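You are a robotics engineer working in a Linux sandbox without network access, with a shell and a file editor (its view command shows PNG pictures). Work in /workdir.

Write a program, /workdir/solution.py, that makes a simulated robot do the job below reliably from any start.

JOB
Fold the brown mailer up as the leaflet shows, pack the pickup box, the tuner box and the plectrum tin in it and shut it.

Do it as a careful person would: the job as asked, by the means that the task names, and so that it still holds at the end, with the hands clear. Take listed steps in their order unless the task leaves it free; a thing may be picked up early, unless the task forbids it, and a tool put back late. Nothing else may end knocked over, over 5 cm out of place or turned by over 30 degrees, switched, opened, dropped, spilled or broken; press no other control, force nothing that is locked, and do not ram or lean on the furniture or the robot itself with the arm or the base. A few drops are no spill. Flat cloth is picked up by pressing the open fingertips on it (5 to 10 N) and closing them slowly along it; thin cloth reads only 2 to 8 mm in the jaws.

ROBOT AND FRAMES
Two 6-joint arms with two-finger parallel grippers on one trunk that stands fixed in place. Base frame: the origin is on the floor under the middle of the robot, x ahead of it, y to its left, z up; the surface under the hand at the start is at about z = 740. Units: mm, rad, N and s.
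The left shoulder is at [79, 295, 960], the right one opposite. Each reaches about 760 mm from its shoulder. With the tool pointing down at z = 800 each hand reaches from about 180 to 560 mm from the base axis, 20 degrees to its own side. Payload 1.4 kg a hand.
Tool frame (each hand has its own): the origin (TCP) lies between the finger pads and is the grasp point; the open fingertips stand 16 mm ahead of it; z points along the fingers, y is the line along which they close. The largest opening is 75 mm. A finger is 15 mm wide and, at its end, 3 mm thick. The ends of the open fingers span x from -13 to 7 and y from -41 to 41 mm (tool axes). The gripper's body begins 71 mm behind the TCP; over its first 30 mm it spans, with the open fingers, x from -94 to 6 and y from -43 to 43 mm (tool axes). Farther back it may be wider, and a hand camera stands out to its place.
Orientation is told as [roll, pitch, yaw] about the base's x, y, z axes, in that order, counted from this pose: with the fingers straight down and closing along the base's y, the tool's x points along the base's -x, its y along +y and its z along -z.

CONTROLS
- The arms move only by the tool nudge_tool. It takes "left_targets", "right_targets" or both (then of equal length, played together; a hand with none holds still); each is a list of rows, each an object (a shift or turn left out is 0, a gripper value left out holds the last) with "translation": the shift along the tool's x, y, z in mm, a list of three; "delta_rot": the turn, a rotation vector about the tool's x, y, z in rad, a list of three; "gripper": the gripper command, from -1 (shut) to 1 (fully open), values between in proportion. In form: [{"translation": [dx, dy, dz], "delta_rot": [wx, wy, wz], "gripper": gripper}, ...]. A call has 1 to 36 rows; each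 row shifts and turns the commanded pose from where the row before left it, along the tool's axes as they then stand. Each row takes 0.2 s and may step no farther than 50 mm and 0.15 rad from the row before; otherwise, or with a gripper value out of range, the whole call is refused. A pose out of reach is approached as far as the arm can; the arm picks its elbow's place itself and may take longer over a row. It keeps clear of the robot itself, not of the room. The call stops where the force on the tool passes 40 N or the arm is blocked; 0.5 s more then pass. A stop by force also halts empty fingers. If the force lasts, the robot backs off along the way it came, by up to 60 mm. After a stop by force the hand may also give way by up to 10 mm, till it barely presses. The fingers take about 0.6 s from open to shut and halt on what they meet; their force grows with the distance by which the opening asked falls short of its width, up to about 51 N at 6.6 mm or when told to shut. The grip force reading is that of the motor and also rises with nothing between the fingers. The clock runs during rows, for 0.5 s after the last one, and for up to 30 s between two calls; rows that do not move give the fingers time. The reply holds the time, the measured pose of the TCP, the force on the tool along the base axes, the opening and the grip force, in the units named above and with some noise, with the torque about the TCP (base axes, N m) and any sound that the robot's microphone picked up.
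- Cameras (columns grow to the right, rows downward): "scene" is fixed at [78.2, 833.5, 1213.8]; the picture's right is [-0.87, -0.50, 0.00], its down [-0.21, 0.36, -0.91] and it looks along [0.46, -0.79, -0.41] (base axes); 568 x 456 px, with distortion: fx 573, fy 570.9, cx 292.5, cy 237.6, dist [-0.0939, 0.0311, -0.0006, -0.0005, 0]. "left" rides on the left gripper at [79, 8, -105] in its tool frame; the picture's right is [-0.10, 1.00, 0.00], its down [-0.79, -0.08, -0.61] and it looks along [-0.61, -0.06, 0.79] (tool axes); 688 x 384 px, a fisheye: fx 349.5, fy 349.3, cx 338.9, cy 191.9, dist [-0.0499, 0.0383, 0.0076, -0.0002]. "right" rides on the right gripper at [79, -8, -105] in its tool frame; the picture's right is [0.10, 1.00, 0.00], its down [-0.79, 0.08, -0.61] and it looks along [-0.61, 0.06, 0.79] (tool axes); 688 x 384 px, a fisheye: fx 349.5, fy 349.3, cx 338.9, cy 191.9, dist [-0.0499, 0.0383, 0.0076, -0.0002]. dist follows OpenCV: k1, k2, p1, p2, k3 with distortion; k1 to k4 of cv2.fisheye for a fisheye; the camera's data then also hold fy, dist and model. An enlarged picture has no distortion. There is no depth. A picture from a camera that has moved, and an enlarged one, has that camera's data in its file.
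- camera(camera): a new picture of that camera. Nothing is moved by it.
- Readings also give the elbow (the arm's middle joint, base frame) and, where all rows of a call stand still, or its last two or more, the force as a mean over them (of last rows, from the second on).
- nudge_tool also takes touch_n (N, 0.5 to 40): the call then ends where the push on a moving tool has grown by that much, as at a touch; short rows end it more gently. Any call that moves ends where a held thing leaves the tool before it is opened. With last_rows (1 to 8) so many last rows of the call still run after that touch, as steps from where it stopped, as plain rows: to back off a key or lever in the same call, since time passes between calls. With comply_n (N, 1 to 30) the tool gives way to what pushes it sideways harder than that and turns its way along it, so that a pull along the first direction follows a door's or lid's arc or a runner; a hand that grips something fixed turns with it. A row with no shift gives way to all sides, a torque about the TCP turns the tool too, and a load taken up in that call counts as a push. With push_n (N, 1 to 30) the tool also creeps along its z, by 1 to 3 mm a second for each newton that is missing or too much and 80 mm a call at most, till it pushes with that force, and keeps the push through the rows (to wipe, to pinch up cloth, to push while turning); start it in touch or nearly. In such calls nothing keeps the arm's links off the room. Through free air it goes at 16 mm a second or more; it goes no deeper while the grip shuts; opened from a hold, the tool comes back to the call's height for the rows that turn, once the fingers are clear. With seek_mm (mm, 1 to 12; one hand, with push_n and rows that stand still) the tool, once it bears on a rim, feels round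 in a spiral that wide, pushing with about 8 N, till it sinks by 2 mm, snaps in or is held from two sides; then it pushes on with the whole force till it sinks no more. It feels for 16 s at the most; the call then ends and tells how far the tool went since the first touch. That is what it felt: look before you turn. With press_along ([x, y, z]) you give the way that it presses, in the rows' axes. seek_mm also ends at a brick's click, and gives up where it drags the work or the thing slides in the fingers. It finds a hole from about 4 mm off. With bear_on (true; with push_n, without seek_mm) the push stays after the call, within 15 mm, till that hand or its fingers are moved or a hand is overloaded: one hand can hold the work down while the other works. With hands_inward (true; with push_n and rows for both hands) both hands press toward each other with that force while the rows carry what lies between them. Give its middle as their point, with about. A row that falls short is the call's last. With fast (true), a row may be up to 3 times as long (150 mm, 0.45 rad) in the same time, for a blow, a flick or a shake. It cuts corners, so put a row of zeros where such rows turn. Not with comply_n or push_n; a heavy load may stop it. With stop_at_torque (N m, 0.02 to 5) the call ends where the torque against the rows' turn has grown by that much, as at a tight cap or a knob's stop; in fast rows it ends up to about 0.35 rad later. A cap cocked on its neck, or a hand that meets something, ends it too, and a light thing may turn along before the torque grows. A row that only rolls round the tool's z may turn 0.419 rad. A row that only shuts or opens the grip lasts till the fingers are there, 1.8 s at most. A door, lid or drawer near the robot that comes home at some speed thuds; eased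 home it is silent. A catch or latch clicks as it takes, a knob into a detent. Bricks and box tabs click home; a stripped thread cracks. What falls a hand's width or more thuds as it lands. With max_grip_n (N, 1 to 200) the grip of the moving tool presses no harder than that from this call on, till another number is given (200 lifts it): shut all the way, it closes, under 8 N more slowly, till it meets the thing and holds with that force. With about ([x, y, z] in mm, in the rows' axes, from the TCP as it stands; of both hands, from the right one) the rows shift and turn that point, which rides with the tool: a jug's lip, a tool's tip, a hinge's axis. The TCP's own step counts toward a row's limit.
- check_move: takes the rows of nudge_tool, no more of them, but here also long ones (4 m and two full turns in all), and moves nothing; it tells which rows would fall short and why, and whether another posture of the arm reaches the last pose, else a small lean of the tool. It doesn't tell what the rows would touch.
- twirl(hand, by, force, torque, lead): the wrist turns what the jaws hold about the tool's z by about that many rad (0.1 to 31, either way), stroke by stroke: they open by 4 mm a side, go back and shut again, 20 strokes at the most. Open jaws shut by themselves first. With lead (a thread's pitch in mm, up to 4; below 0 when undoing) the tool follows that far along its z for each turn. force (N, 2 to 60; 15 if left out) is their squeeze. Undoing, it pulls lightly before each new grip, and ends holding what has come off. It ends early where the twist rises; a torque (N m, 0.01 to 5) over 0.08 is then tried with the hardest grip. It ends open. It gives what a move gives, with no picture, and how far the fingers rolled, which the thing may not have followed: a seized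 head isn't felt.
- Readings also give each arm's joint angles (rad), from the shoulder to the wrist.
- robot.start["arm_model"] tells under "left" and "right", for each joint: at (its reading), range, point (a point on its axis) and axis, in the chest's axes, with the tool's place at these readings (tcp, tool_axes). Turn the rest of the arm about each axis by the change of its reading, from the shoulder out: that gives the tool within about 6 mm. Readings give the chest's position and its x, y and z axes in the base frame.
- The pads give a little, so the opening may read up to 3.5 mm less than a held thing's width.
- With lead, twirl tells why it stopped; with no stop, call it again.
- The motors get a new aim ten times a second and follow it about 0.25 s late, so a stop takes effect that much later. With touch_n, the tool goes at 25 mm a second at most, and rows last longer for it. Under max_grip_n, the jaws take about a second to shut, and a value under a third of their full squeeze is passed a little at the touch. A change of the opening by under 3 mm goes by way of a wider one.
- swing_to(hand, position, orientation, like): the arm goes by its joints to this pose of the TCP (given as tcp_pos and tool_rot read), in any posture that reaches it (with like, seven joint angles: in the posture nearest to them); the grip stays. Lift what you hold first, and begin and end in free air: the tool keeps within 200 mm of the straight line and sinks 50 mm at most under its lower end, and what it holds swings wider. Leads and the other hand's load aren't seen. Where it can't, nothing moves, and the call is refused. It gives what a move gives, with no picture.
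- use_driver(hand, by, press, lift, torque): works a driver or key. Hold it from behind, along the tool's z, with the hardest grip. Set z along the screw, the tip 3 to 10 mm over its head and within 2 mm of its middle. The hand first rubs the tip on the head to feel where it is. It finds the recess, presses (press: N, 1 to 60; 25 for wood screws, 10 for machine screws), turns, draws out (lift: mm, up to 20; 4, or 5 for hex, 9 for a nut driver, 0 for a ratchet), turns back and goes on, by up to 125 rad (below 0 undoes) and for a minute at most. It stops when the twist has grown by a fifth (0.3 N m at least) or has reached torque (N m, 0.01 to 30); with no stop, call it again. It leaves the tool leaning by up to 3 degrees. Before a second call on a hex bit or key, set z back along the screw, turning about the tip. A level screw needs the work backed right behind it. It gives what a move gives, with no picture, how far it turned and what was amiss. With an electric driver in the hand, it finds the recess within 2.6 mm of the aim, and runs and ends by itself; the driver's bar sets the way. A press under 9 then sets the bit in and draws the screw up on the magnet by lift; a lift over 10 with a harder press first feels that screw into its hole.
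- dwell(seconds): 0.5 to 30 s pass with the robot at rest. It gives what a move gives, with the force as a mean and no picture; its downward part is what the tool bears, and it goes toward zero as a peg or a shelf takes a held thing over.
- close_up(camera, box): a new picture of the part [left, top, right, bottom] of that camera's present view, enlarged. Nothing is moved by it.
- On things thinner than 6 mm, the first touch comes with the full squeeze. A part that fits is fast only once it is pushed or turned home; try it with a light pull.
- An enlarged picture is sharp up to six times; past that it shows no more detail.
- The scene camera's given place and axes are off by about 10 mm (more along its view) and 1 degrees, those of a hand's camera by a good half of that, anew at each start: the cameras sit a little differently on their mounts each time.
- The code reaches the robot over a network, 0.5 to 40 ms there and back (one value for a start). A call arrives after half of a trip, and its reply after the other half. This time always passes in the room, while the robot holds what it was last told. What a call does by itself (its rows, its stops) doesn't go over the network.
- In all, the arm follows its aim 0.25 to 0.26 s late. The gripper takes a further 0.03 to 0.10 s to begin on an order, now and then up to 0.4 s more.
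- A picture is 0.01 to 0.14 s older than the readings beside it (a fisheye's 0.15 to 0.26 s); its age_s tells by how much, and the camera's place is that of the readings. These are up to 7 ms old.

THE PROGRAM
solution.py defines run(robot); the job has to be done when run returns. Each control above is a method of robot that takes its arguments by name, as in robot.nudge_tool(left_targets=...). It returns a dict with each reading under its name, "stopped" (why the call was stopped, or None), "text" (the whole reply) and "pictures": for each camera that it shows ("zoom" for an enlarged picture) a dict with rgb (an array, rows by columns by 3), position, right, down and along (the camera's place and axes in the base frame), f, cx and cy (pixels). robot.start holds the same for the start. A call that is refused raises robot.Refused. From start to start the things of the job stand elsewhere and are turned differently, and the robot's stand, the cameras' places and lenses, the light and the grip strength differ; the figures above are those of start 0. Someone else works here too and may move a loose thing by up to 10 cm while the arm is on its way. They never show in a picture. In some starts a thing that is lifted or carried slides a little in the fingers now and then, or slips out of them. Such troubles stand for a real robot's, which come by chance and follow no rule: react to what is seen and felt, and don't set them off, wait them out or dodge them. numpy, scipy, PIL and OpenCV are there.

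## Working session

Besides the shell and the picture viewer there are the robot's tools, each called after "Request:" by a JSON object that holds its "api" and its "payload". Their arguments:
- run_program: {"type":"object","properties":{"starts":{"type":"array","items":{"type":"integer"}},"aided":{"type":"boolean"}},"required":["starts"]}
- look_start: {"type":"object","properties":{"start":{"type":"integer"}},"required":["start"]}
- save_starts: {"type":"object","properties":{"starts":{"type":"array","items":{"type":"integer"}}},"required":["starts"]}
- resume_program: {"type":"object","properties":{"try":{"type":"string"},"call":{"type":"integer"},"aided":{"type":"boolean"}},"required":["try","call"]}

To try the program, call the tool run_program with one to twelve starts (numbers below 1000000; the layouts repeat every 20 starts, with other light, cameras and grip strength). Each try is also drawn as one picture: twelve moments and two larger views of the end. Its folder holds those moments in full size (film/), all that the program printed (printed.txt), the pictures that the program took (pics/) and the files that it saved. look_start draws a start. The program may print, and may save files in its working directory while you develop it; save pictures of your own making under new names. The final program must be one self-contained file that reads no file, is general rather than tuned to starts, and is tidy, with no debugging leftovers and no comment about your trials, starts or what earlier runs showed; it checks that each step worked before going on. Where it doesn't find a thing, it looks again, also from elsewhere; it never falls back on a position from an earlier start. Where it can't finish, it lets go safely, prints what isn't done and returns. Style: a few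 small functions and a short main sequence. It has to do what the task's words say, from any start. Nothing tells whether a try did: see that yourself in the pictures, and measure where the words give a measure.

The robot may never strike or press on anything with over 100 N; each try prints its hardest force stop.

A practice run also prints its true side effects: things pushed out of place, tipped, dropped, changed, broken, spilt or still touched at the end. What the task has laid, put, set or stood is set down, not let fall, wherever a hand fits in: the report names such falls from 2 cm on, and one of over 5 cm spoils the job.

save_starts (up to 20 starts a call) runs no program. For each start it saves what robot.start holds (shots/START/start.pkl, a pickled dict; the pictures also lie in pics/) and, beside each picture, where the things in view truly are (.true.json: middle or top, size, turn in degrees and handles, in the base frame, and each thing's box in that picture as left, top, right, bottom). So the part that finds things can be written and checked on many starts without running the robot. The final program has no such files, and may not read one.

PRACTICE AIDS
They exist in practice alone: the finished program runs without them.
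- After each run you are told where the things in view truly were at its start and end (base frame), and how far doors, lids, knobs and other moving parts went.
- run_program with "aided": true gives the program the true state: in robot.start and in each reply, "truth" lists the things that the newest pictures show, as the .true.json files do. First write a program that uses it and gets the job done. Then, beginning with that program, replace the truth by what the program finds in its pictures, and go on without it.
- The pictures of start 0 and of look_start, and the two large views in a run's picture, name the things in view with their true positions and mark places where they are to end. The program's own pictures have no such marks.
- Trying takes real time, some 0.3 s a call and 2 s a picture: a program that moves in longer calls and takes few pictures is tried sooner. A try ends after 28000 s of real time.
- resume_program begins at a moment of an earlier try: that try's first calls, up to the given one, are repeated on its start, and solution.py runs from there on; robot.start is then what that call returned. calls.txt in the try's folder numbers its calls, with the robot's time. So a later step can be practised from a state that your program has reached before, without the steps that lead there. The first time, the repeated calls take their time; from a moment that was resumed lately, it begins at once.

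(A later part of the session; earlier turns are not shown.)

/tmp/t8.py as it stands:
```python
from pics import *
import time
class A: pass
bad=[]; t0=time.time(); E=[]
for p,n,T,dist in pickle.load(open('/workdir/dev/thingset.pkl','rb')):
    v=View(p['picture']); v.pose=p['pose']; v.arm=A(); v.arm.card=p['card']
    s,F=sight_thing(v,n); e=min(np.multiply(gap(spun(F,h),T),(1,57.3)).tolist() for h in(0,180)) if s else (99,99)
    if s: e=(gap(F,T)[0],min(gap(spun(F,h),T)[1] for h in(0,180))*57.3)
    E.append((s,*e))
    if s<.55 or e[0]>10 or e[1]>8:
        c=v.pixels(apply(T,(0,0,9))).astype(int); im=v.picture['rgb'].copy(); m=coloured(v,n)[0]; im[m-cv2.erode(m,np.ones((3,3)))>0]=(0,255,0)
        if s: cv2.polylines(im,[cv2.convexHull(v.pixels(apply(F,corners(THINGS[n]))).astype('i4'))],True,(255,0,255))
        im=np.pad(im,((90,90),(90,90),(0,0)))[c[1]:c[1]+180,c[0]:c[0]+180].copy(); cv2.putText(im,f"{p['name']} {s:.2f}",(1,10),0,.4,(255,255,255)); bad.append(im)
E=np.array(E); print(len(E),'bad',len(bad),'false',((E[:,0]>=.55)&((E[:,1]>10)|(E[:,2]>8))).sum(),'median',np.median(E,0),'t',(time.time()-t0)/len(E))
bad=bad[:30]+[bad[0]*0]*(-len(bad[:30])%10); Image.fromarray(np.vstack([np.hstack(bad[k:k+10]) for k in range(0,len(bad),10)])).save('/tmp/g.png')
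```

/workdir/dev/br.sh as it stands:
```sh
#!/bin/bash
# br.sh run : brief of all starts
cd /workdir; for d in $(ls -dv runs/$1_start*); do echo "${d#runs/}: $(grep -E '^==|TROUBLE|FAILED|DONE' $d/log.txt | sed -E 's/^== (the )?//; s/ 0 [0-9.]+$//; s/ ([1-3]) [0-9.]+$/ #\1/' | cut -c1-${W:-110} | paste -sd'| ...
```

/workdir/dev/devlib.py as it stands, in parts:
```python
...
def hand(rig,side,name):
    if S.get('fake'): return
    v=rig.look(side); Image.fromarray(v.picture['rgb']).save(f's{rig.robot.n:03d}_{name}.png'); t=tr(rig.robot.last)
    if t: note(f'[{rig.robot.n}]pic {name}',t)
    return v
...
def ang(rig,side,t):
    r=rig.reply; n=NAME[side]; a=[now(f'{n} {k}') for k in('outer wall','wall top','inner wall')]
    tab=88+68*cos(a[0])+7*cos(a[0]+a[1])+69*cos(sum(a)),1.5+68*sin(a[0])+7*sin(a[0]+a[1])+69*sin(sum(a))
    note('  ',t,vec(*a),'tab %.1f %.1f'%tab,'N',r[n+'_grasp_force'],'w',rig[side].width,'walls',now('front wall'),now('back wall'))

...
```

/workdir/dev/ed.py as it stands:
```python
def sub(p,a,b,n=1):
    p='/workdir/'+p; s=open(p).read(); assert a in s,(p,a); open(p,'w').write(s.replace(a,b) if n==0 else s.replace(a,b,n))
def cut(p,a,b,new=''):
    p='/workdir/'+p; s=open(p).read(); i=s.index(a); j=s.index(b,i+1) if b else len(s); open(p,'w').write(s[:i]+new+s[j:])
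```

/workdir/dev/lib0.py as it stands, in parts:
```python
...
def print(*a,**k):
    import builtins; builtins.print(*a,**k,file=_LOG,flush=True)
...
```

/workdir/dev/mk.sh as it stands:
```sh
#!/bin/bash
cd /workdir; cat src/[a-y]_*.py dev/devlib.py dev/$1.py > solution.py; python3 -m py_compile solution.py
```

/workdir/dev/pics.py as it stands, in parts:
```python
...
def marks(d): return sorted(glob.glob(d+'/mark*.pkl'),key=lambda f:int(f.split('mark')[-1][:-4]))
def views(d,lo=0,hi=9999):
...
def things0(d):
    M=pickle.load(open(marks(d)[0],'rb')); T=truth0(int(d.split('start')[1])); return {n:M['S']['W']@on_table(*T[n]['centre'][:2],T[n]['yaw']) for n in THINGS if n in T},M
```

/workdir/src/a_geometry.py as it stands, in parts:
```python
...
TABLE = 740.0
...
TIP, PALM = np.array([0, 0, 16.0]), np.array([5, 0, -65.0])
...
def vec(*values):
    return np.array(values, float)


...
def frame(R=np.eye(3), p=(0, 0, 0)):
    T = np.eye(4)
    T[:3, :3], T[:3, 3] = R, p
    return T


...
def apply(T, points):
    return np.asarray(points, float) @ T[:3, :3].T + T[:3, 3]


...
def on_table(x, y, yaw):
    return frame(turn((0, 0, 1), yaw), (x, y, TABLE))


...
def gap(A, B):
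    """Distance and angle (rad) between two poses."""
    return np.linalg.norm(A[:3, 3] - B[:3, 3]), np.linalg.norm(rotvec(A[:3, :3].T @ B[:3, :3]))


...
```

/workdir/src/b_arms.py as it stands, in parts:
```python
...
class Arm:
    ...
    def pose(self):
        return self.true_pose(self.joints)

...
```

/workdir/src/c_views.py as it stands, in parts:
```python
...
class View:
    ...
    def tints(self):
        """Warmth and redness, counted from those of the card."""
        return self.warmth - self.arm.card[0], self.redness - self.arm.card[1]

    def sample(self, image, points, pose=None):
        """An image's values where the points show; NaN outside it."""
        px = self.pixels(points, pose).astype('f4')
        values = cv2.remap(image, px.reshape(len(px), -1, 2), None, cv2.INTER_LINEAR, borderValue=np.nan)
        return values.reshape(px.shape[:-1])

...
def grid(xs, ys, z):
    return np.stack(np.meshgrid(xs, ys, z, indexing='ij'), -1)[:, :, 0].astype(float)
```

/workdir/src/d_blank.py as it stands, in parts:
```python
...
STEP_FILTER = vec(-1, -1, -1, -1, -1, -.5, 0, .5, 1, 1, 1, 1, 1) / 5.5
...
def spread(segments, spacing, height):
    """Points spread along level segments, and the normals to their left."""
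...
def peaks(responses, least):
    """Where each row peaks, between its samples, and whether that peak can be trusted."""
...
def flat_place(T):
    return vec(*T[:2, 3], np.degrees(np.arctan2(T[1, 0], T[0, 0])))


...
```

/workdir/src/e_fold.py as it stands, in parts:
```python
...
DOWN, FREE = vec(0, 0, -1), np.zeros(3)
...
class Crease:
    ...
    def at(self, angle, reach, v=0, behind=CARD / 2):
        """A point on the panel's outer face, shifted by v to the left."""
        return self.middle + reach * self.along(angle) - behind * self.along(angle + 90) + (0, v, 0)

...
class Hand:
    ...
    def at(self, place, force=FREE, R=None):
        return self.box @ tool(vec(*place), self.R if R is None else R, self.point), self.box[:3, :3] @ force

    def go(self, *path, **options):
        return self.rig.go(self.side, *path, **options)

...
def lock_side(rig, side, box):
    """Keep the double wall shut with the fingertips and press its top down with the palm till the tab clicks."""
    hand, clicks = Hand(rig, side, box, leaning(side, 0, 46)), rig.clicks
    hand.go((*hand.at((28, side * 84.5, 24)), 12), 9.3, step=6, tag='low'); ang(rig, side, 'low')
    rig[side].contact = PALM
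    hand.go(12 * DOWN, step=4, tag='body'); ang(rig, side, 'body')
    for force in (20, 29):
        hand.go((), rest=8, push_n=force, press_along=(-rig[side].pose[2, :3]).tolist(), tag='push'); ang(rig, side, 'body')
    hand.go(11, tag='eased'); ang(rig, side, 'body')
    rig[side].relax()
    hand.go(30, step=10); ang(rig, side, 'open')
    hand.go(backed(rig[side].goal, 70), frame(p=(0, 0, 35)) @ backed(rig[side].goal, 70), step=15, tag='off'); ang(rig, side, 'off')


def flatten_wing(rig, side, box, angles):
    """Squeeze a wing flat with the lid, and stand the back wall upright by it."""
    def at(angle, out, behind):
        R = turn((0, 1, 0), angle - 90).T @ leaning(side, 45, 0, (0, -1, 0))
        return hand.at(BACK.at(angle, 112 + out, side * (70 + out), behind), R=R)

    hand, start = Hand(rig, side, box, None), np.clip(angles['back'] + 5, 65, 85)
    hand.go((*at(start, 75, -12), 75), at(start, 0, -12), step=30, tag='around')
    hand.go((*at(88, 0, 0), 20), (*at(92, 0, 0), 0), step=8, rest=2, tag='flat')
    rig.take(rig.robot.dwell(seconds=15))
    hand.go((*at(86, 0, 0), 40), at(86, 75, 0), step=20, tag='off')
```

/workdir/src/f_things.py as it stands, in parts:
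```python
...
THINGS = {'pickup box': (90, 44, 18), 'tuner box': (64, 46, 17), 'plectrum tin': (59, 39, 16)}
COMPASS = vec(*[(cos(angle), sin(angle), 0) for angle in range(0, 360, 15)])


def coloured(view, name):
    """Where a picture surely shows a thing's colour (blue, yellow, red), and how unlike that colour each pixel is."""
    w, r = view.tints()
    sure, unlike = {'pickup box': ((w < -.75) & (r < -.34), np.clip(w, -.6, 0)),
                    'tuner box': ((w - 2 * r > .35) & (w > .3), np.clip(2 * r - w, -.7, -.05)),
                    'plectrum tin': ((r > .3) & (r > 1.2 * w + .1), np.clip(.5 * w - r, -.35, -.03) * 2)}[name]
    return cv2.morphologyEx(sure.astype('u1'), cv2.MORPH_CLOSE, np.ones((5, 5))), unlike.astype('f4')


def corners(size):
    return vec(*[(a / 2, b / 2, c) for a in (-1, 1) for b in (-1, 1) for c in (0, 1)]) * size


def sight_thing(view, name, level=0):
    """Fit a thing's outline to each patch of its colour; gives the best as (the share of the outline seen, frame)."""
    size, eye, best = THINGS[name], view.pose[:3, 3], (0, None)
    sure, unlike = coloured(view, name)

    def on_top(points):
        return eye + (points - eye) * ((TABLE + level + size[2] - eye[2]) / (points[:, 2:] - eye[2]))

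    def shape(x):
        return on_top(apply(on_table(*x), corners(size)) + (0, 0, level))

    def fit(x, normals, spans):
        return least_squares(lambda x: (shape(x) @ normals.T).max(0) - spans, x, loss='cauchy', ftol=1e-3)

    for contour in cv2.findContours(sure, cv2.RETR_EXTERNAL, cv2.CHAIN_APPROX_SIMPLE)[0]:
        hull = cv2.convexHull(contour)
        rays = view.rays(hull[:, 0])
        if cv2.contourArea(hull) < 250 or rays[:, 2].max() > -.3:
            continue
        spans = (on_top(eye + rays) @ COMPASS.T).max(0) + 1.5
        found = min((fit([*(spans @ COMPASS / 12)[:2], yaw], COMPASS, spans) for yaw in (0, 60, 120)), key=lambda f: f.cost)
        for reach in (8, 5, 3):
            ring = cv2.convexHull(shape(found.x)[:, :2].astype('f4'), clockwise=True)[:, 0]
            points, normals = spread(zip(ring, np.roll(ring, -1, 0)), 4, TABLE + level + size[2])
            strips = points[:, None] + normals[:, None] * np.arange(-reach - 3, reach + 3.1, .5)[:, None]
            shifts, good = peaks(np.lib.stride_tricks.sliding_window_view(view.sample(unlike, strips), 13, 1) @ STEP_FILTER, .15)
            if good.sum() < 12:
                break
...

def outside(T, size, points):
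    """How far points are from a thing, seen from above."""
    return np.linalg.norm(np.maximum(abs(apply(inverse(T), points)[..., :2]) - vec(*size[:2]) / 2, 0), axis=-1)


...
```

```bash
cd /workdir && grep -vE 'pic|FAR' runs/079_start10/log.txt | cut -c1-170 | grep -A16 -E 'half'; dev/br.sh 079
```

```text
[230]half r:23,-69,63 e-2,2,-1 F1,0,3 w73 bm@386,0,741,1,0 rwt=14 riw=86
[231]rolled r:25,-82,36 e-1,-1,2 F-1,-1,2 w19 riw=128 rbe=90 rwt=37 rfe=91
[232]low r:27,-87,34 e-2,-2,9 F-4,-2,7 w8 bm@387,1,741,1,0 riw=124 rwt=55
   low [ 90.5  55.1 124. ] tab 81.1 4.5 N 32.1 w 8.5 walls 90.1 82.2
[233]body r:26,-85,23 e-2,-1,-1 F-1,-1,10 w10 riw=120 rwt=59
   body [ 90.4  59.4 119.7] tab 80.9 4.0 N 3.1 w 9.5 walls 90.1 82.2
   [234] left the tool
[235]push r:32,-86,21 e4,-1,-3 F-4,-2,22 w10 heard: click bm@390,0,741,2,0 riw=94 rwt=87
   body [90.4 86.9 93.5] tab 81.5 0.8 N 3.4 w 9.8 walls 90.4 82.8
[236]push r:31,-87,17 e3,-2,-7 F-9,-5,30 w10 bm@390,1,741,2,0 riw=91 rwt=90
   body [90.4 89.8 90.6] tab 81.5 0.5 N 4.0 w 9.8 walls 90.4 83.2
[237]eased r:32,-86,17 e3,-1,-7 F-11,-4,30 w12 
   body [90.4 90.7 89.1] tab 80.8 0.4 N 2.8 w 12.2 walls 90.4 83.4
[238] r:33,-77,18 e1,8,1 F-9,-2,30 w30 riw=89 rfe=89
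   open [89.5 90.4 89. ] tab 80.3 0.5 N 0.0 w 29.9 walls 90.4 83.6
[239]off r:-38,-99,51 e-16,-14,-46 F1,0,-1 w30 bm@380,-6,743,-3,1 rwt=88 riw=91
   off [89.6 88.  91.4] tab 80.3 0.8 N 0.2 w 30.0 walls 90.9 83.6
--
[264]half l:24,71,64 e-1,-0,1 F-1,0,2 w73 bm@380,-8,741,-1,0 lwt=28 liw=68
[265]rolled l:26,81,36 e0,-1,3 F-1,2,2 w18 liw=130 lwt=35
[266]low l:27,85,34 e-1,0,10 F-5,3,7 w11 bm@380,-8,741,-2,0 liw=124 lwt=52
   low [ 90.4  51.7 124.3] tab 77.7 4.9 N 13.0 w 10.7 walls 90.3 83.6
   [267] left the tool
[268]body l:23,85,20 e-5,1,-4 F-1,-1,15 w9 bm@382,-7,741,-1,0 liw=119 lwt=60
   body [ 90.4  60.  119.3] tab 81.1 4.0 N 1.8 w 9.4 walls 90.2 83.7
[269]push l:24,86,17 e-4,1,-7 F-5,0,21 w9 heard: click liw=92 lwt=89
   body [89.6 88.9 91.5] tab 81.5 0.7 N 2.4 w 9.4 walls 90.1 83.7
[270]push l:24,86,14 e-4,2,-10 F-9,3,30 w10 liw=89 lwt=91
   body [89.7 91.4 89. ] tab 81.5 0.4 N 2.8 w 9.5 walls 90.1 83.7
[271]eased l:25,85,14 e-3,1,-10 F-10,3,30 w11 bm@382,-8,741,-2,0
   body [90.  91.2 88.2] tab 80.3 0.4 N 1.5 w 11.4 walls 90.1 83.8
   open [89.5 91.3 88.1] tab 80.3 0.4 N 0.0 w 30.1 walls 90.1 83.8
[273]off l:-11,92,25 e0,0,0 F6,-1,1 w30 bm@375,-3,743,3,2
   STOP None ["left hand out of reach, approached as far as the arm can: row 4 (row 4: the arm would meet the robot's body; short by 3.0 mm and 0.0 rad)"]
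   off [89.6 91.3 88.1] tab 80.3 0.4 N 0.8 w 30.1 walls 91.1 83.8
079_start10: right side|left side|packing the pickup box|packing the tuner box|packing the plectrum tin|FAILED packing the plectrum tin 812.2
```

```bash
cd /workdir && awk '/== packing the pickup/,0' runs/079_start10/log.txt | grep -vE 'FAR|mark|\]pic' | cut -c1-170; ls runs/079_start10/pics | tail -12
```

```text
== packing the pickup box 0 711.7
pick pickup box 1 0 0 12 -1.4
   sight pickup box 100.0 [552.  285.8  64.4] true [ 546.9  284.1 -117. ] z749.0 t0
   sight pickup box 100.0 [551.4 285.4  64.5] true [ 546.9  284.1 -117. ] z749.0 t0
[287]grasped l:193,270,4 e1,0,-1 F-2,0,0 w43 pb@559,275,749,-27,0
[288]lifted l:189,271,32 e-2,1,-10 F0,-0,-2 w43 pb@555,276,776,-27,1
[290]over l:2,5,85 e0,2,-5 F-0,2,-0 w43 pb@373,4,830,181,19
[291]in l:12,4,45 e1,1,-0 F-1,1,-0 w43 pb@382,2,790,180,16
[292]set l:13,2,9 e-1,-1,2 F-3,2,4 w43 pb@385,0,756,180,12
[293] l:17,-1,11 e3,-4,3 F0,1,2 w53 bm@372,1,741,1,0 pb@387,-1,752,180,0
[294]left l:11,5,36 e3,-4,-0 F1,-0,-0 w53 
   packed pickup box 77.9 [13.5 -4.1 86.9] true [381.8   4.2  91. ] z752.0 t0
[301]look [366.7   6.    2. ] f=90 b=84 lfe=89 lbe=89 lo=90 lt=87 li=92 rfe=90 rbe=89 ro=90 rt=85 ri=94 rw=13
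== packing the tuner box 0 748.1
pick tuner box -1 0 0 12 -2.9
   sight tuner box 100.0 [ 553.8 -230.8   -1.4] true [ 554.8 -225.8  180. ] z748.0 t0
   sight tuner box 100.0 [ 553.9 -230.3    1. ] true [ 554.8 -225.8  180. ] z748.0 t0
[308]grasped r:177,-243,5 e2,0,1 F0,-0,-1 w46 tb@556,-233,749,269,0
[309]lifted r:175,-243,37 e-0,-1,-5 F5,0,-0 w46 tb@553,-234,780,269,1
[310]over r:4,-0,91 e3,2,-1 F-0,-1,0 w46 tb@375,2,835,0,20
[311]in r:10,-2,47 e-1,-0,-0 F-1,-0,-0 w46 tb@381,2,791,0,16
[312]set r:13,-1,29 e-0,1,1 F-3,-2,4 w46 tb@385,3,774,1,12
[313] r:16,-2,30 e2,0,2 F-1,-1,0 w55 tb@386,3,769,0,0
[314]left r:11,-6,54 e3,2,-2 F1,1,-1 w55 
   packed tuner box 89.1 [13.1  2.4 91.1] true [380.7   8.2 -89. ] z769.0 t0
[321]look [366.7   6.    2. ] f=90 b=84 lfe=89 lbe=89 lo=90 lt=87 li=92 rfe=90 rbe=89 ro=90 rt=85 ri=94 rw=13
== packing the plectrum tin 0 780.9
pick plectrum tin -1 0 0 12 2.1
   sight plectrum tin 85.7 [ 458.7 -261.6    4.1] true [ 460.3 -257.4 -178. ] z748.0 t0
   sight plectrum tin 77.6 [ 458.3 -261.7    2.9] true [ 460.3 -257.4 -178. ] z748.0 t0
[328]grasped r:79,-271,4 e0,-1,-0 F0,0,1 w38 pt@462,-265,748,-89,0
[329]lifted r:76,-272,37 e-2,-1,-6 F0,1,-2 w38 pt@459,-265,780,-89,1
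[330]over r:1,-6,89 e-1,-2,-2 F0,-1,0 w38 pt@371,-1,833,0,20
[331]in r:9,-1,58 e-2,2,-1 F-1,-0,-0 w38 pt@379,5,803,0,16
[332]set r:12,-3,45 e-2,0,1 F2,2,2 w38 pt@384,3,790,0,12
[333] r:16,-4,46 e2,-0,2 F0,0,1 w49 tb@385,3,769,-1,0 pt@385,4,786,3,0
[334]left r:10,-10,72 e2,-0,-1 F0,1,-1 w49 
   packed plectrum tin 28.6 [  9.1   3.4 120.7] true [379.7   9.2 -86. ] z786.0 t0
[341]look [366.7   6.    2. ] f=90 b=84 lfe=89 lbe=89 lo=90 lt=87 li=92 rfe=90 rbe=89 ro=90 rt=85 ri=94 rw=13
FAILED packing the plectrum tin 812.2
371_right.json
371_right.png
373_right.json
373_right.png
385_right.json
385_right.png
388_left.json
388_left.png
389_right.json
389_right.png
390_zoom.json
390_zoom.png
```

View /workdir/runs/079_start10/film.png

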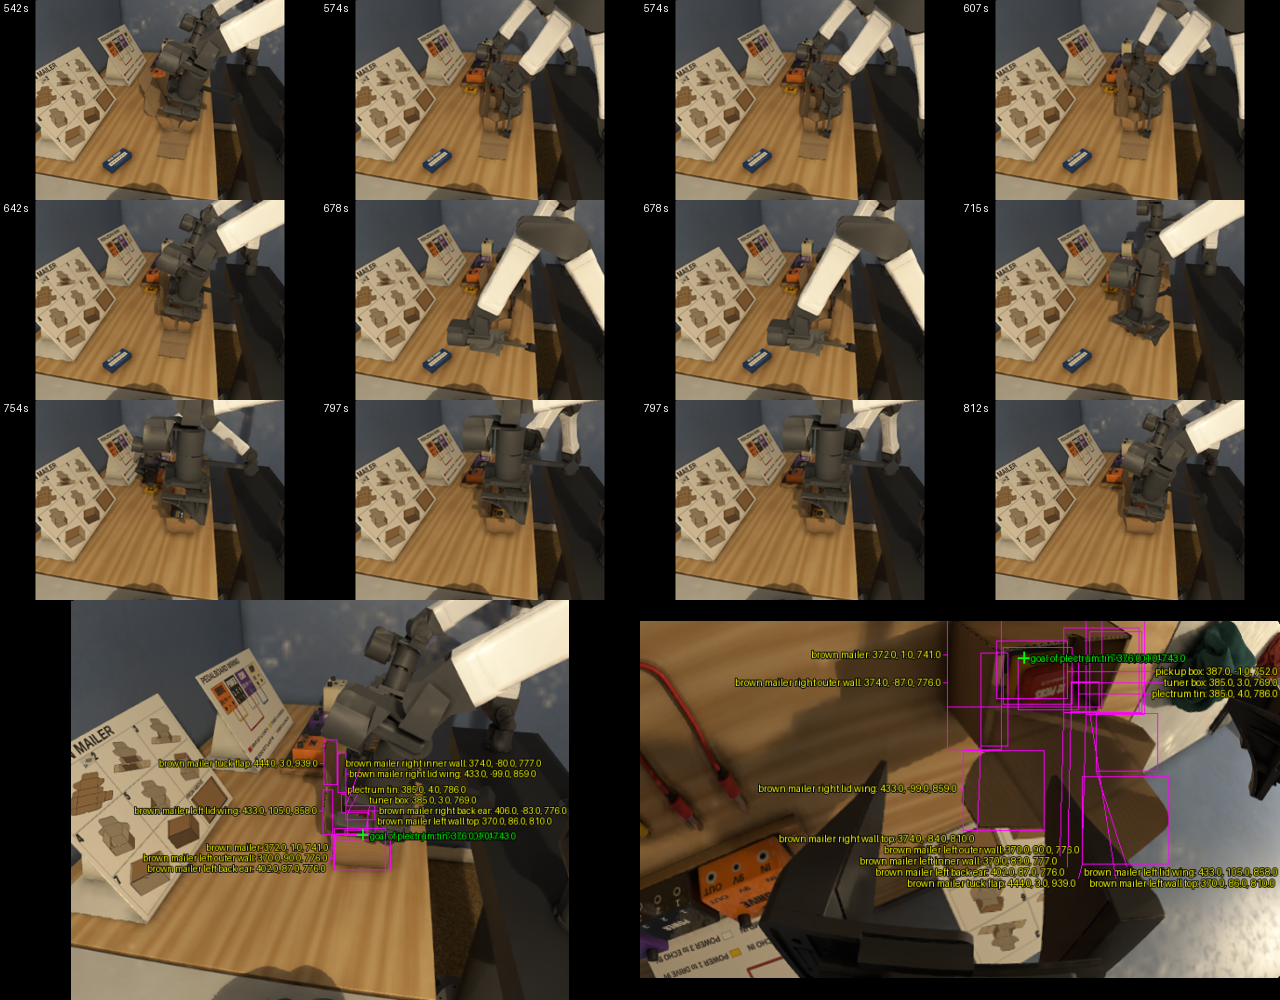

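```bash
cd /workdir
dev/py - <<'E'
from ed import *
cut('src/e_fold.py',"    for force in (20, 29):","def flatten_wing",'''    for force in (21, 29):
        if rig.clicks == clicks:
            hand.go((), rest=10, push_n=force, press_along=(-rig[side].pose[2, :3]).tolist(), tag='push'); ang(rig, side, 'body')
    hand.go((FREE, 13), step=10); ang(rig, side, 'open')
    rig[side].contact = TIP
    hand.go((*hand.at((25, side * 84.5, 60)), 30), hand.at((15, side * 84.5, 125)), step=15, free=True, tag='off'); ang(rig, side, 'off')


''')
E
cat dev/pics.py; dev/py /tmp/t8.py
```

```text
"""rebuild calibrated views from a run's pics/"""
import sys; sys.path.insert(0,'/workdir/dev')
from load import *
import json,os
def truth0(n):
    return {t['name']:t for f in glob.glob(f'/workdir/shots/{n%20}/pics/*.true.json') for t in json.load(open(f))['things']}
def marks(d): return sorted(glob.glob(d+'/mark*.pkl'),key=lambda f:int(f.split('mark')[-1][:-4]))
def views(d,lo=0,hi=9999):
    n=int(d.split('start')[1]); st=pickle.load(open(f'/workdir/shots/{n%20}/start.pkl','rb')); M=pickle.load(open(marks(d)[0],'rb')); A={s:Arm(s,st) for s in NAME}; mount={}
    for s,a in A.items(): a.errors=M['arms'][s][0]; a.card=M['card'][s]; mount[s]=inverse(a.chain(a.joints)[0])@View(st['pictures'][a.name]).given
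    for f in sorted(glob.glob(d+'/pics/*[tf].png')):
        k=int(os.path.basename(f)[:3])
        if not lo<=k<=hi: continue
        a=A[1 if 'left' in os.path.basename(f) else -1]; p=json.load(open(f[:-3]+'json')); p['rgb']=np.array(Image.open(f).convert('RGB'))
        a.joints=a.solve(View(p).given@inverse(mount[a.side]),a.at,a.range)[0]; a.width=75
        v=View(p,a); v.name=d[-7:]+'/'+os.path.basename(f)[:5]; yield v
def things0(d):
    M=pickle.load(open(marks(d)[0],'rb')); T=truth0(int(d.split('start')[1])); return {n:M['S']['W']@on_table(*T[n]['centre'][:2],T[n]['yaw']) for n in THINGS if n in T},M
89 bad 16 false 2 median [0.9 4.3 1.2] t 0.12042144175325886
```

View /tmp/g.png

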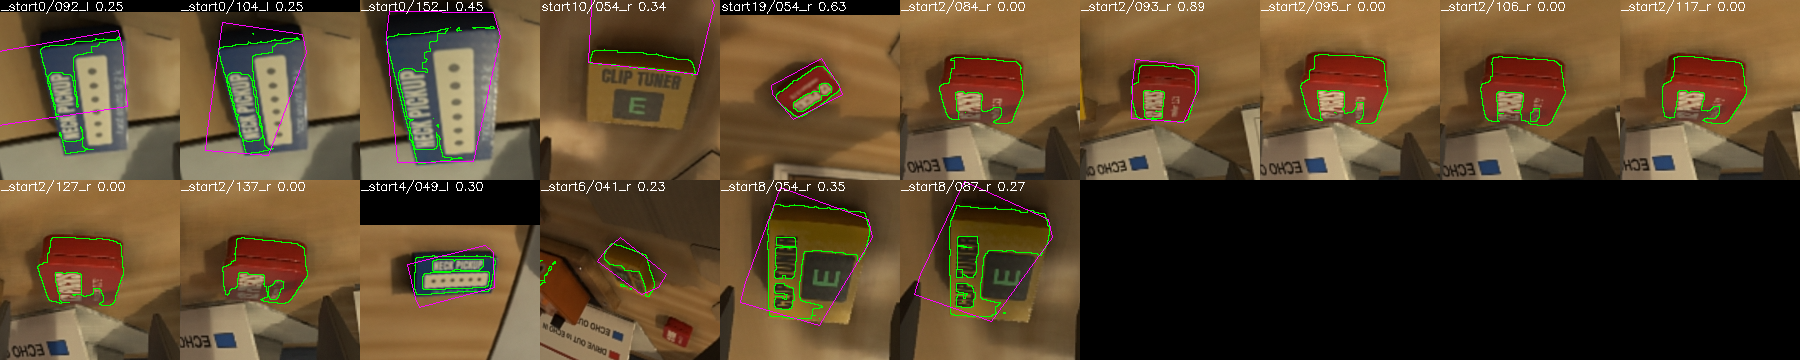

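```bash
cd /workdir && dev/py - <<'E'
from ed import *
cut('src/f_things.py',"COMPASS =","def outside",'''

def coloured(view, name):
    """Where a picture surely shows a thing's colour (blue, yellow, red), and how far each pixel leans toward it (0 to 1)."""
    w, r = view.tints()
    sure, like = {'pickup box': ((w < -.75) & (r < -.34), (-w - .05) / .5),
                  'tuner box': ((w - 2 * r > .35) & (w > .3), (w - 2 * r - .02) / .22),
                  'plectrum tin': ((r > .3) & (r > 1.2 * w + .1), (r - .5 * w - .02) / .2)}[name]
    return cv2.morphologyEx(sure.astype('u1'), cv2.MORPH_CLOSE, np.ones((9, 9))), np.clip(like, 0, 1).astype('f4')


def corners(size):
    return vec(*[(a / 2, b / 2, c) for a in (-1, 1) for b in (-1, 1) for c in (0, 1)]) * size


def sight_thing(view, name, level=0):
    """Fit a thing's outline to each patch of its colour; gives the best as (the share of the outline seen, frame)."""
    size, eye, top, best = THINGS[name], view.pose[:3, 3], TABLE + level + THINGS[name][2], (0, None)
    sure, like = coloured(view, name)

    def on_top(points):
        return eye + (points - eye) * ((top - eye[2]) / (points[:, 2:] - eye[2]))

    def shape(x):
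        return on_top(apply(on_table(*x), corners(size)) + (0, 0, level))

    def outline(x):
        ring = cv2.convexHull(shape(x)[:, :2].astype('f4'), clockwise=True)[:, 0]
        return spread(zip(ring, np.roll(ring, -1, 0)), 4, top)

    def search(middle):
        cells, found = np.arange(-120, 121, 2), []
        plan = cv2.GaussianBlur(np.nan_to_num(view.sample(like, grid(cells + middle[0], cells + middle[1], top))), (0, 0), .8)
        for yaw in range(0, 180, 6):
            points, normals = outline((*middle, yaw))
            inner, outer = (np.clip(np.round((points[:, :2] - middle + normals[:, :2] * d) / 2).astype(int) + 42, 0, 84) for d in (-3, 3))
            score = sum(plan[i:i + 37, j:j + 37] - plan[k:k + 37, l:l + 37] for (i, j), (k, l) in zip(inner, outer)) / len(points)
            found.append((score.max(), *middle + 2 * vec(*np.unravel_index(score.argmax(), score.shape)) - 36, yaw))
        return max(found)[1:]

    for contour in cv2.findContours(sure, cv2.RETR_EXTERNAL, cv2.CHAIN_APPROX_SIMPLE)[0]:
        rays = view.rays(contour[:, 0])
        if cv2.contourArea(contour) < 150 or rays[:, 2].max() > -.15:
            continue
        middle, extent, _ = cv2.minAreaRect(on_top(eye + rays)[:, :2].astype('f4'))
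        if not .5 < max(extent) / size[0] < 2.5:
            continue
        x = search(vec(*middle))
        for reach in (5, 3):
            points, normals = outline(x)
            strips = points[:, None] + normals[:, None] * np.arange(-reach - 3, reach + 3.1, .5)[:, None]
            shifts, good = peaks(-np.lib.stride_tricks.sliding_window_view(view.sample(like, strips), 13, 1) @ STEP_FILTER, .2)
            if good.sum() < 12:
                break
            spans = ((points * normals).sum(1) + shifts / 2 - reach)[good]
            fit = least_squares(lambda x: (shape(x) @ normals[good].T).max(0) - spans, x, loss='cauchy', ftol=1e-3)
            x = fit.x
        else:
            best = max(best, ((abs(fit.fun) < 2).sum() / len(points), on_table(*x) @ frame(p=(0, 0, level))), key=lambda b: b[0])
    return best


''')
E
dev/mk.sh e28; dev/py /tmp/t8.py
cat > /tmp/t10.py <<'E'
from pics import *
ims=[]
for d in ['/workdir/runs/079_start10']:
  for v in views(d,330,390):
    for n,l in(('pickup box',3),('tuner box',21),('plectrum tin',38)):
        s,T=sight_thing(v,n,l)
        if s>.2 and abs(T[1,3])<60: print(v.name,n,round(s,2),flat_place(T))
E
dev/py /tmp/t10.py; ls runs/079_start10/pics/*.png | xargs -n1 basename | tr '\n' ' '
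```

```text
89 bad 2 false 2 median [0.9 3.8 2. ] t 0.2958337323049481
start10/343_l pickup box 0.81 [381.3   2.3  90. ]
start10/346_l pickup box 0.54 [380.9   3.4  90. ]
start10/364_r tuner box 0.82 [379.5   8.1  90.8]
start10/367_l tuner box 0.74 [381.6   4.5  89.6]
start10/368_r tuner box 0.7 [381.    8.4  96.9]
start10/385_r tuner box 0.47 [376.5   7.3  96. ]
start10/385_r plectrum tin 0.76 [379.3  11.   96. ]
start10/388_l tuner box 0.58 [378.8   6.9  88.3]
start10/388_l plectrum tin 0.81 [380.7   6.   96. ]
start10/389_r plectrum tin 0.8 [379.8  10.3  90. ]
247_right.png 252_right.png 259_right.png 289_left.png 290_right.png 295_left.png 324_left.png 325_right.png 329_left.png 331_left.png 343_left.png 346_left.png 347_right.png 350_right.png 353_right.png 364_right.png 367_left.png 368_right.png 371_right.png 373_right.png 385_right.png 388_left.png 389_right.png 390_zoom.png 
```

View /tmp/g.png

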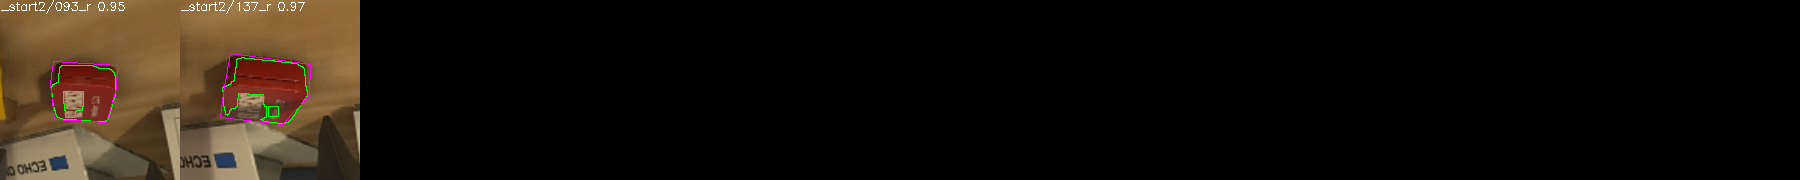

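```bash
cd /workdir && dev/py - <<'E'
from ed import *
sub('src/f_things.py',"""            spans = ((points * normals).sum(1) + shifts / 2 - reach)[good]
            fit = least_squares(lambda x: (shape(x) @ normals[good].T).max(0) - spans, x, loss='cauchy', ftol=1e-3)
            x = fit.x
""","""            moves = np.c_[normals[:, :2], np.radians(np.cross(points - (*x[:2], 0), normals)[:, 2])][good]
            fit = least_squares(lambda step: moves @ step - (shifts / 2 - reach)[good], np.zeros(3), loss='cauchy', ftol=1e-3)
            x = x + fit.x
""")
sub('src/f_things.py',"for reach in (5, 3):","for reach in (5, 4, 3):")
sub('src/f_things.py',"""    def shape(x):
        return on_top(apply(on_table(*x), corners(size)) + (0, 0, level))

    def outline(x):
        ring = cv2.convexHull(shape(x)[:, :2].astype('f4'), clockwise=True)[:, 0]
""","""    def outline(x):
        shape = on_top(apply(on_table(*x), corners(size)) + (0, 0, level))
        ring = cv2.convexHull(shape[:, :2].astype('f4'), clockwise=True)[:, 0]
""")
E
dev/mk.sh e28; dev/py /tmp/t8.py; dev/py /tmp/t10.py
cat > /tmp/t11.py <<'E'
from pics import *
import time
t0=time.time();k=0
for s in (4,6,8,10,15,16,18,19,0,2):
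    d=f'/workdir/runs/074_start{s}'
    T0,M=things0(d); last=int(marks(d)[0].split('mark')[-1][:-4])
    vs=[v for v in views(d,0,last)][-8:]
    out=[]
    for n in THINGS:
        if n not in T0: continue
        R=[sight_thing(v,n) for v in vs]; k+=len(vs)
        e=[(round(sh,2),round(gap(T,T0[n])[0])) for sh,T in R if sh>.35]
        out.append(f"{n[:3]} ok{max([a for a,b in e if b<15],default=0)} n{sum(b<15 and a>.55 for a,b in e)} false{[x for x in e if x[1]>=15]}")
    print(s,*out)
print((time.time()-t0)/k)
E
dev/py /tmp/t11.py
```

```text
89 bad 10 false 3 median [0.9 3.8 0.4] t 0.2975534053331011
start10/343_l pickup box 0.81 [381.3   2.3  90.3]
start10/346_l pickup box 0.57 [380.7   4.1  90.5]
start10/364_r tuner box 0.62 [381.3   9.   90.3]
start10/367_l tuner box 0.59 [380.2   7.1  92.3]
start10/385_r tuner box 0.51 [376.4   7.3  92.1]
start10/385_r plectrum tin 0.73 [379.8  10.5  97.9]
start10/388_l tuner box 0.57 [378.6   7.1  89.1]
start10/388_l plectrum tin 0.78 [379.8   6.   93.2]
start10/389_r plectrum tin 0.78 [379.8  10.4  93.7]
4 pic ok0.97 n3 false[] tun ok0.92 n4 false[(np.float64(0.46), 278), (np.float64(0.5), 26)] ple ok0.94 n3 false[]
6 pic ok0.96 n5 false[] tun ok0.81 n3 false[(np.float64(0.4), 277)] ple ok0.87 n2 false[(np.float64(0.35), 285)]
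8 pic ok1.0 n5 false[] tun ok0.8 n3 false[] ple ok0.91 n3 false[(np.float64(0.37), 325)]
10 pic ok0.99 n4 false[] tun ok0.79 n5 false[] ple ok0.95 n5 false[]
15 pic ok0.96 n2 false[] tun ok0.96 n5 false[] ple ok0.94 n3 false[]
16 pic ok0.99 n3 false[(np.float64(0.74), 15)] tun ok0.73 n2 false[] ple ok0.72 n3 false[]
18 pic ok0.94 n3 false[] tun ok0.56 n1 false[] ple ok0.87 n3 false[]
19 pic ok0.83 n2 false[] tun ok0.78 n2 false[] ple ok0.91 n4 false[]
0 pic ok0.99 n6 false[] tun ok0.67 n4 false[] ple ok0.96 n3 false[]
2 pic ok0.81 n2 false[] tun ok0.84 n6 false[] ple ok0.87 n3 false[]
0.18459512492020924
```

View /tmp/g.png

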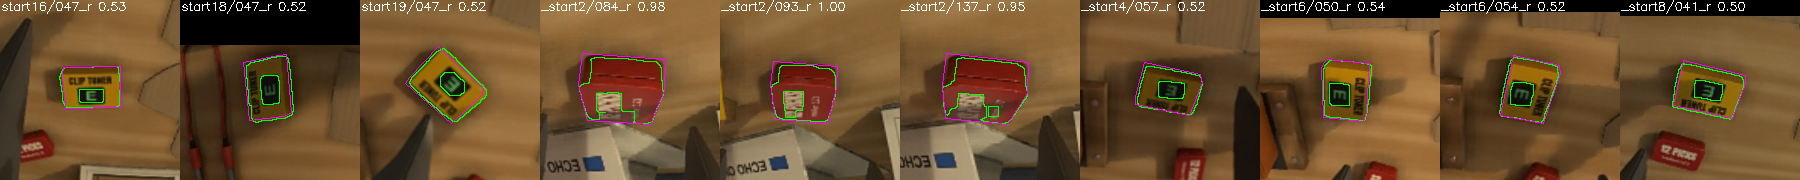

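```bash
cd /workdir && dev/py - <<'E'
from ed import *
sub('src/f_things.py',"np.clip(like, 0, 1).astype('f4')","np.clip(like, 0, 3).astype('f4')")
sub('src/f_things.py',"leans toward it (0 to 1).","leans toward it.")
sub('src/f_things.py',"np.nan_to_num(view.sample(like, grid(cells + middle[0], cells + middle[1], top))), (0, 0), .8)","np.nan_to_num(view.sample(like, grid(cells + middle[0], cells + middle[1], top))).clip(0, 1.3), (0, 0), .8)")
E
dev/mk.sh e28; dev/py /tmp/t8.py; dev/py /tmp/t10.py; dev/py /tmp/t11.py | sed 's/np.float64//g'
```

```text
89 bad 7 false 3 median [0.8 4.2 0.5] t 0.25224711653891574
start10/343_l pickup box 0.79 [381.5   3.1  89.7]
start10/346_l pickup box 0.46 [380.1   4.7  90.2]
start10/364_r tuner box 0.95 [380.    8.6  90.6]
start10/367_l tuner box 0.97 [381.2   5.3  90.4]
start10/368_r tuner box 0.92 [380.8   9.2  92. ]
start10/385_r tuner box 0.57 [377.3   8.1  91.7]
start10/385_r plectrum tin 0.59 [381.3   9.8  95.5]
start10/388_l tuner box 0.61 [379.8   5.   89.8]
start10/388_l plectrum tin 0.44 [377.7   4.4  92.6]
start10/389_r tuner box 0.55 [379.7   7.4  89.8]
start10/389_r plectrum tin 0.58 [380.1   9.3  86.2]
4 pic ok0.6 n2 false[] tun ok0.93 n4 false[((0.36), 281), ((0.52), 28)] ple ok0.68 n3 false[((0.46), 271)]
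6 pic ok0.88 n3 false[] tun ok0.98 n4 false[((0.41), 274)] ple ok0.69 n1 false[((0.43), 288), ((0.42), 286)]
8 pic ok0.86 n1 false[] tun ok1.0 n5 false[] ple ok0.57 n1 false[((0.46), 290)]
10 pic ok0.83 n1 false[((0.8), 15)] tun ok1.0 n6 false[] ple ok0.59 n1 false[((0.37), 15)]
15 pic ok0.61 n1 false[] tun ok1.0 n5 false[] ple ok0.77 n2 false[((0.37), 268)]
16 pic ok0.82 n3 false[((0.63), 16)] tun ok0.98 n5 false[] ple ok0.46 n0 false[]
18 pic ok0.61 n1 false[] tun ok0.82 n3 false[] ple ok0.57 n1 false[((0.43), 290), ((0.45), 296)]
19 pic ok0.75 n2 false[] tun ok1.0 n4 false[] ple ok0.67 n1 false[]
0 pic ok0.71 n1 false[((0.69), 15)] tun ok1.0 n6 false[] ple ok0.88 n3 false[]
2 pic ok0.79 n1 false[] tun ok1.0 n7 false[] ple ok0.54 n0 false[]
0.1821401943763097
```

```bash
cd /workdir && dev/py - <<'E'
from ed import *
sub('src/f_things.py',"np.clip(like, 0, 3).astype('f4')","np.clip(like, 0, 1).astype('f4')")
sub('src/f_things.py',"(-w - .05) / .5","-w / .6")
sub('src/f_things.py',"(w - 2 * r - .02) / .22","(w - 2 * r - .02) / .6")
sub('src/f_things.py',"(r - .5 * w - .02) / .2)","(r - .5 * w - .02) / .28)")
sub('src/f_things.py',".clip(0, 1.3)",".clip(0, .6)")
sub('src/f_things.py',"@ STEP_FILTER, .2)","@ STEP_FILTER, .13)")
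E
dev/mk.sh e28; dev/py /tmp/t8.py; dev/py /tmp/t10.py; dev/py /tmp/t11.py | sed 's/np.float64//g'
```

```text
89 bad 2 false 2 median [1.  4.2 0.4] t 0.3008094021443571
start10/343_l pickup box 0.81 [381.3   2.3  90.4]
start10/346_l pickup box 0.57 [380.6   4.1  90.6]
start10/364_r tuner box 0.96 [380.1   8.7  90.4]
start10/367_l tuner box 0.95 [381.1   5.4  90.3]
start10/368_r tuner box 0.87 [380.8   9.   91.9]
start10/385_r tuner box 0.57 [377.2   7.9  91.7]
start10/385_r plectrum tin 0.69 [380.2  10.4  97.7]
start10/388_l tuner box 0.62 [379.7   5.3  89.8]
start10/388_l plectrum tin 0.65 [379.4   6.2  92.8]
start10/389_r tuner box 0.57 [379.6   7.1  89.6]
start10/389_r plectrum tin 0.72 [379.5  10.1  94.4]
4 pic ok0.97 n3 false[] tun ok0.93 n4 false[((0.51), 28)] ple ok0.91 n3 false[]
6 pic ok0.96 n5 false[] tun ok0.98 n4 false[((0.41), 283)] ple ok0.91 n2 false[]
8 pic ok1.0 n6 false[] tun ok1.0 n5 false[] ple ok0.92 n4 false[((0.44), 289)]
10 pic ok1.0 n5 false[] tun ok1.0 n6 false[] ple ok0.91 n5 false[]
15 pic ok0.96 n2 false[] tun ok1.0 n5 false[] ple ok0.89 n3 false[((0.35), 266)]
16 pic ok0.97 n3 false[((0.75), 15)] tun ok0.89 n5 false[] ple ok0.63 n2 false[]
18 pic ok0.94 n3 false[] tun ok0.84 n3 false[] ple ok0.92 n3 false[]
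19 pic ok0.82 n2 false[] tun ok0.97 n4 false[] ple ok0.84 n4 false[]
0 pic ok0.99 n5 false[((0.38), 20)] tun ok1.0 n6 false[] ple ok0.96 n3 false[]
2 pic ok0.81 n2 false[] tun ok1.0 n7 false[((0.44), 418)] ple ok0.76 n3 false[]
0.17360804975032806
```

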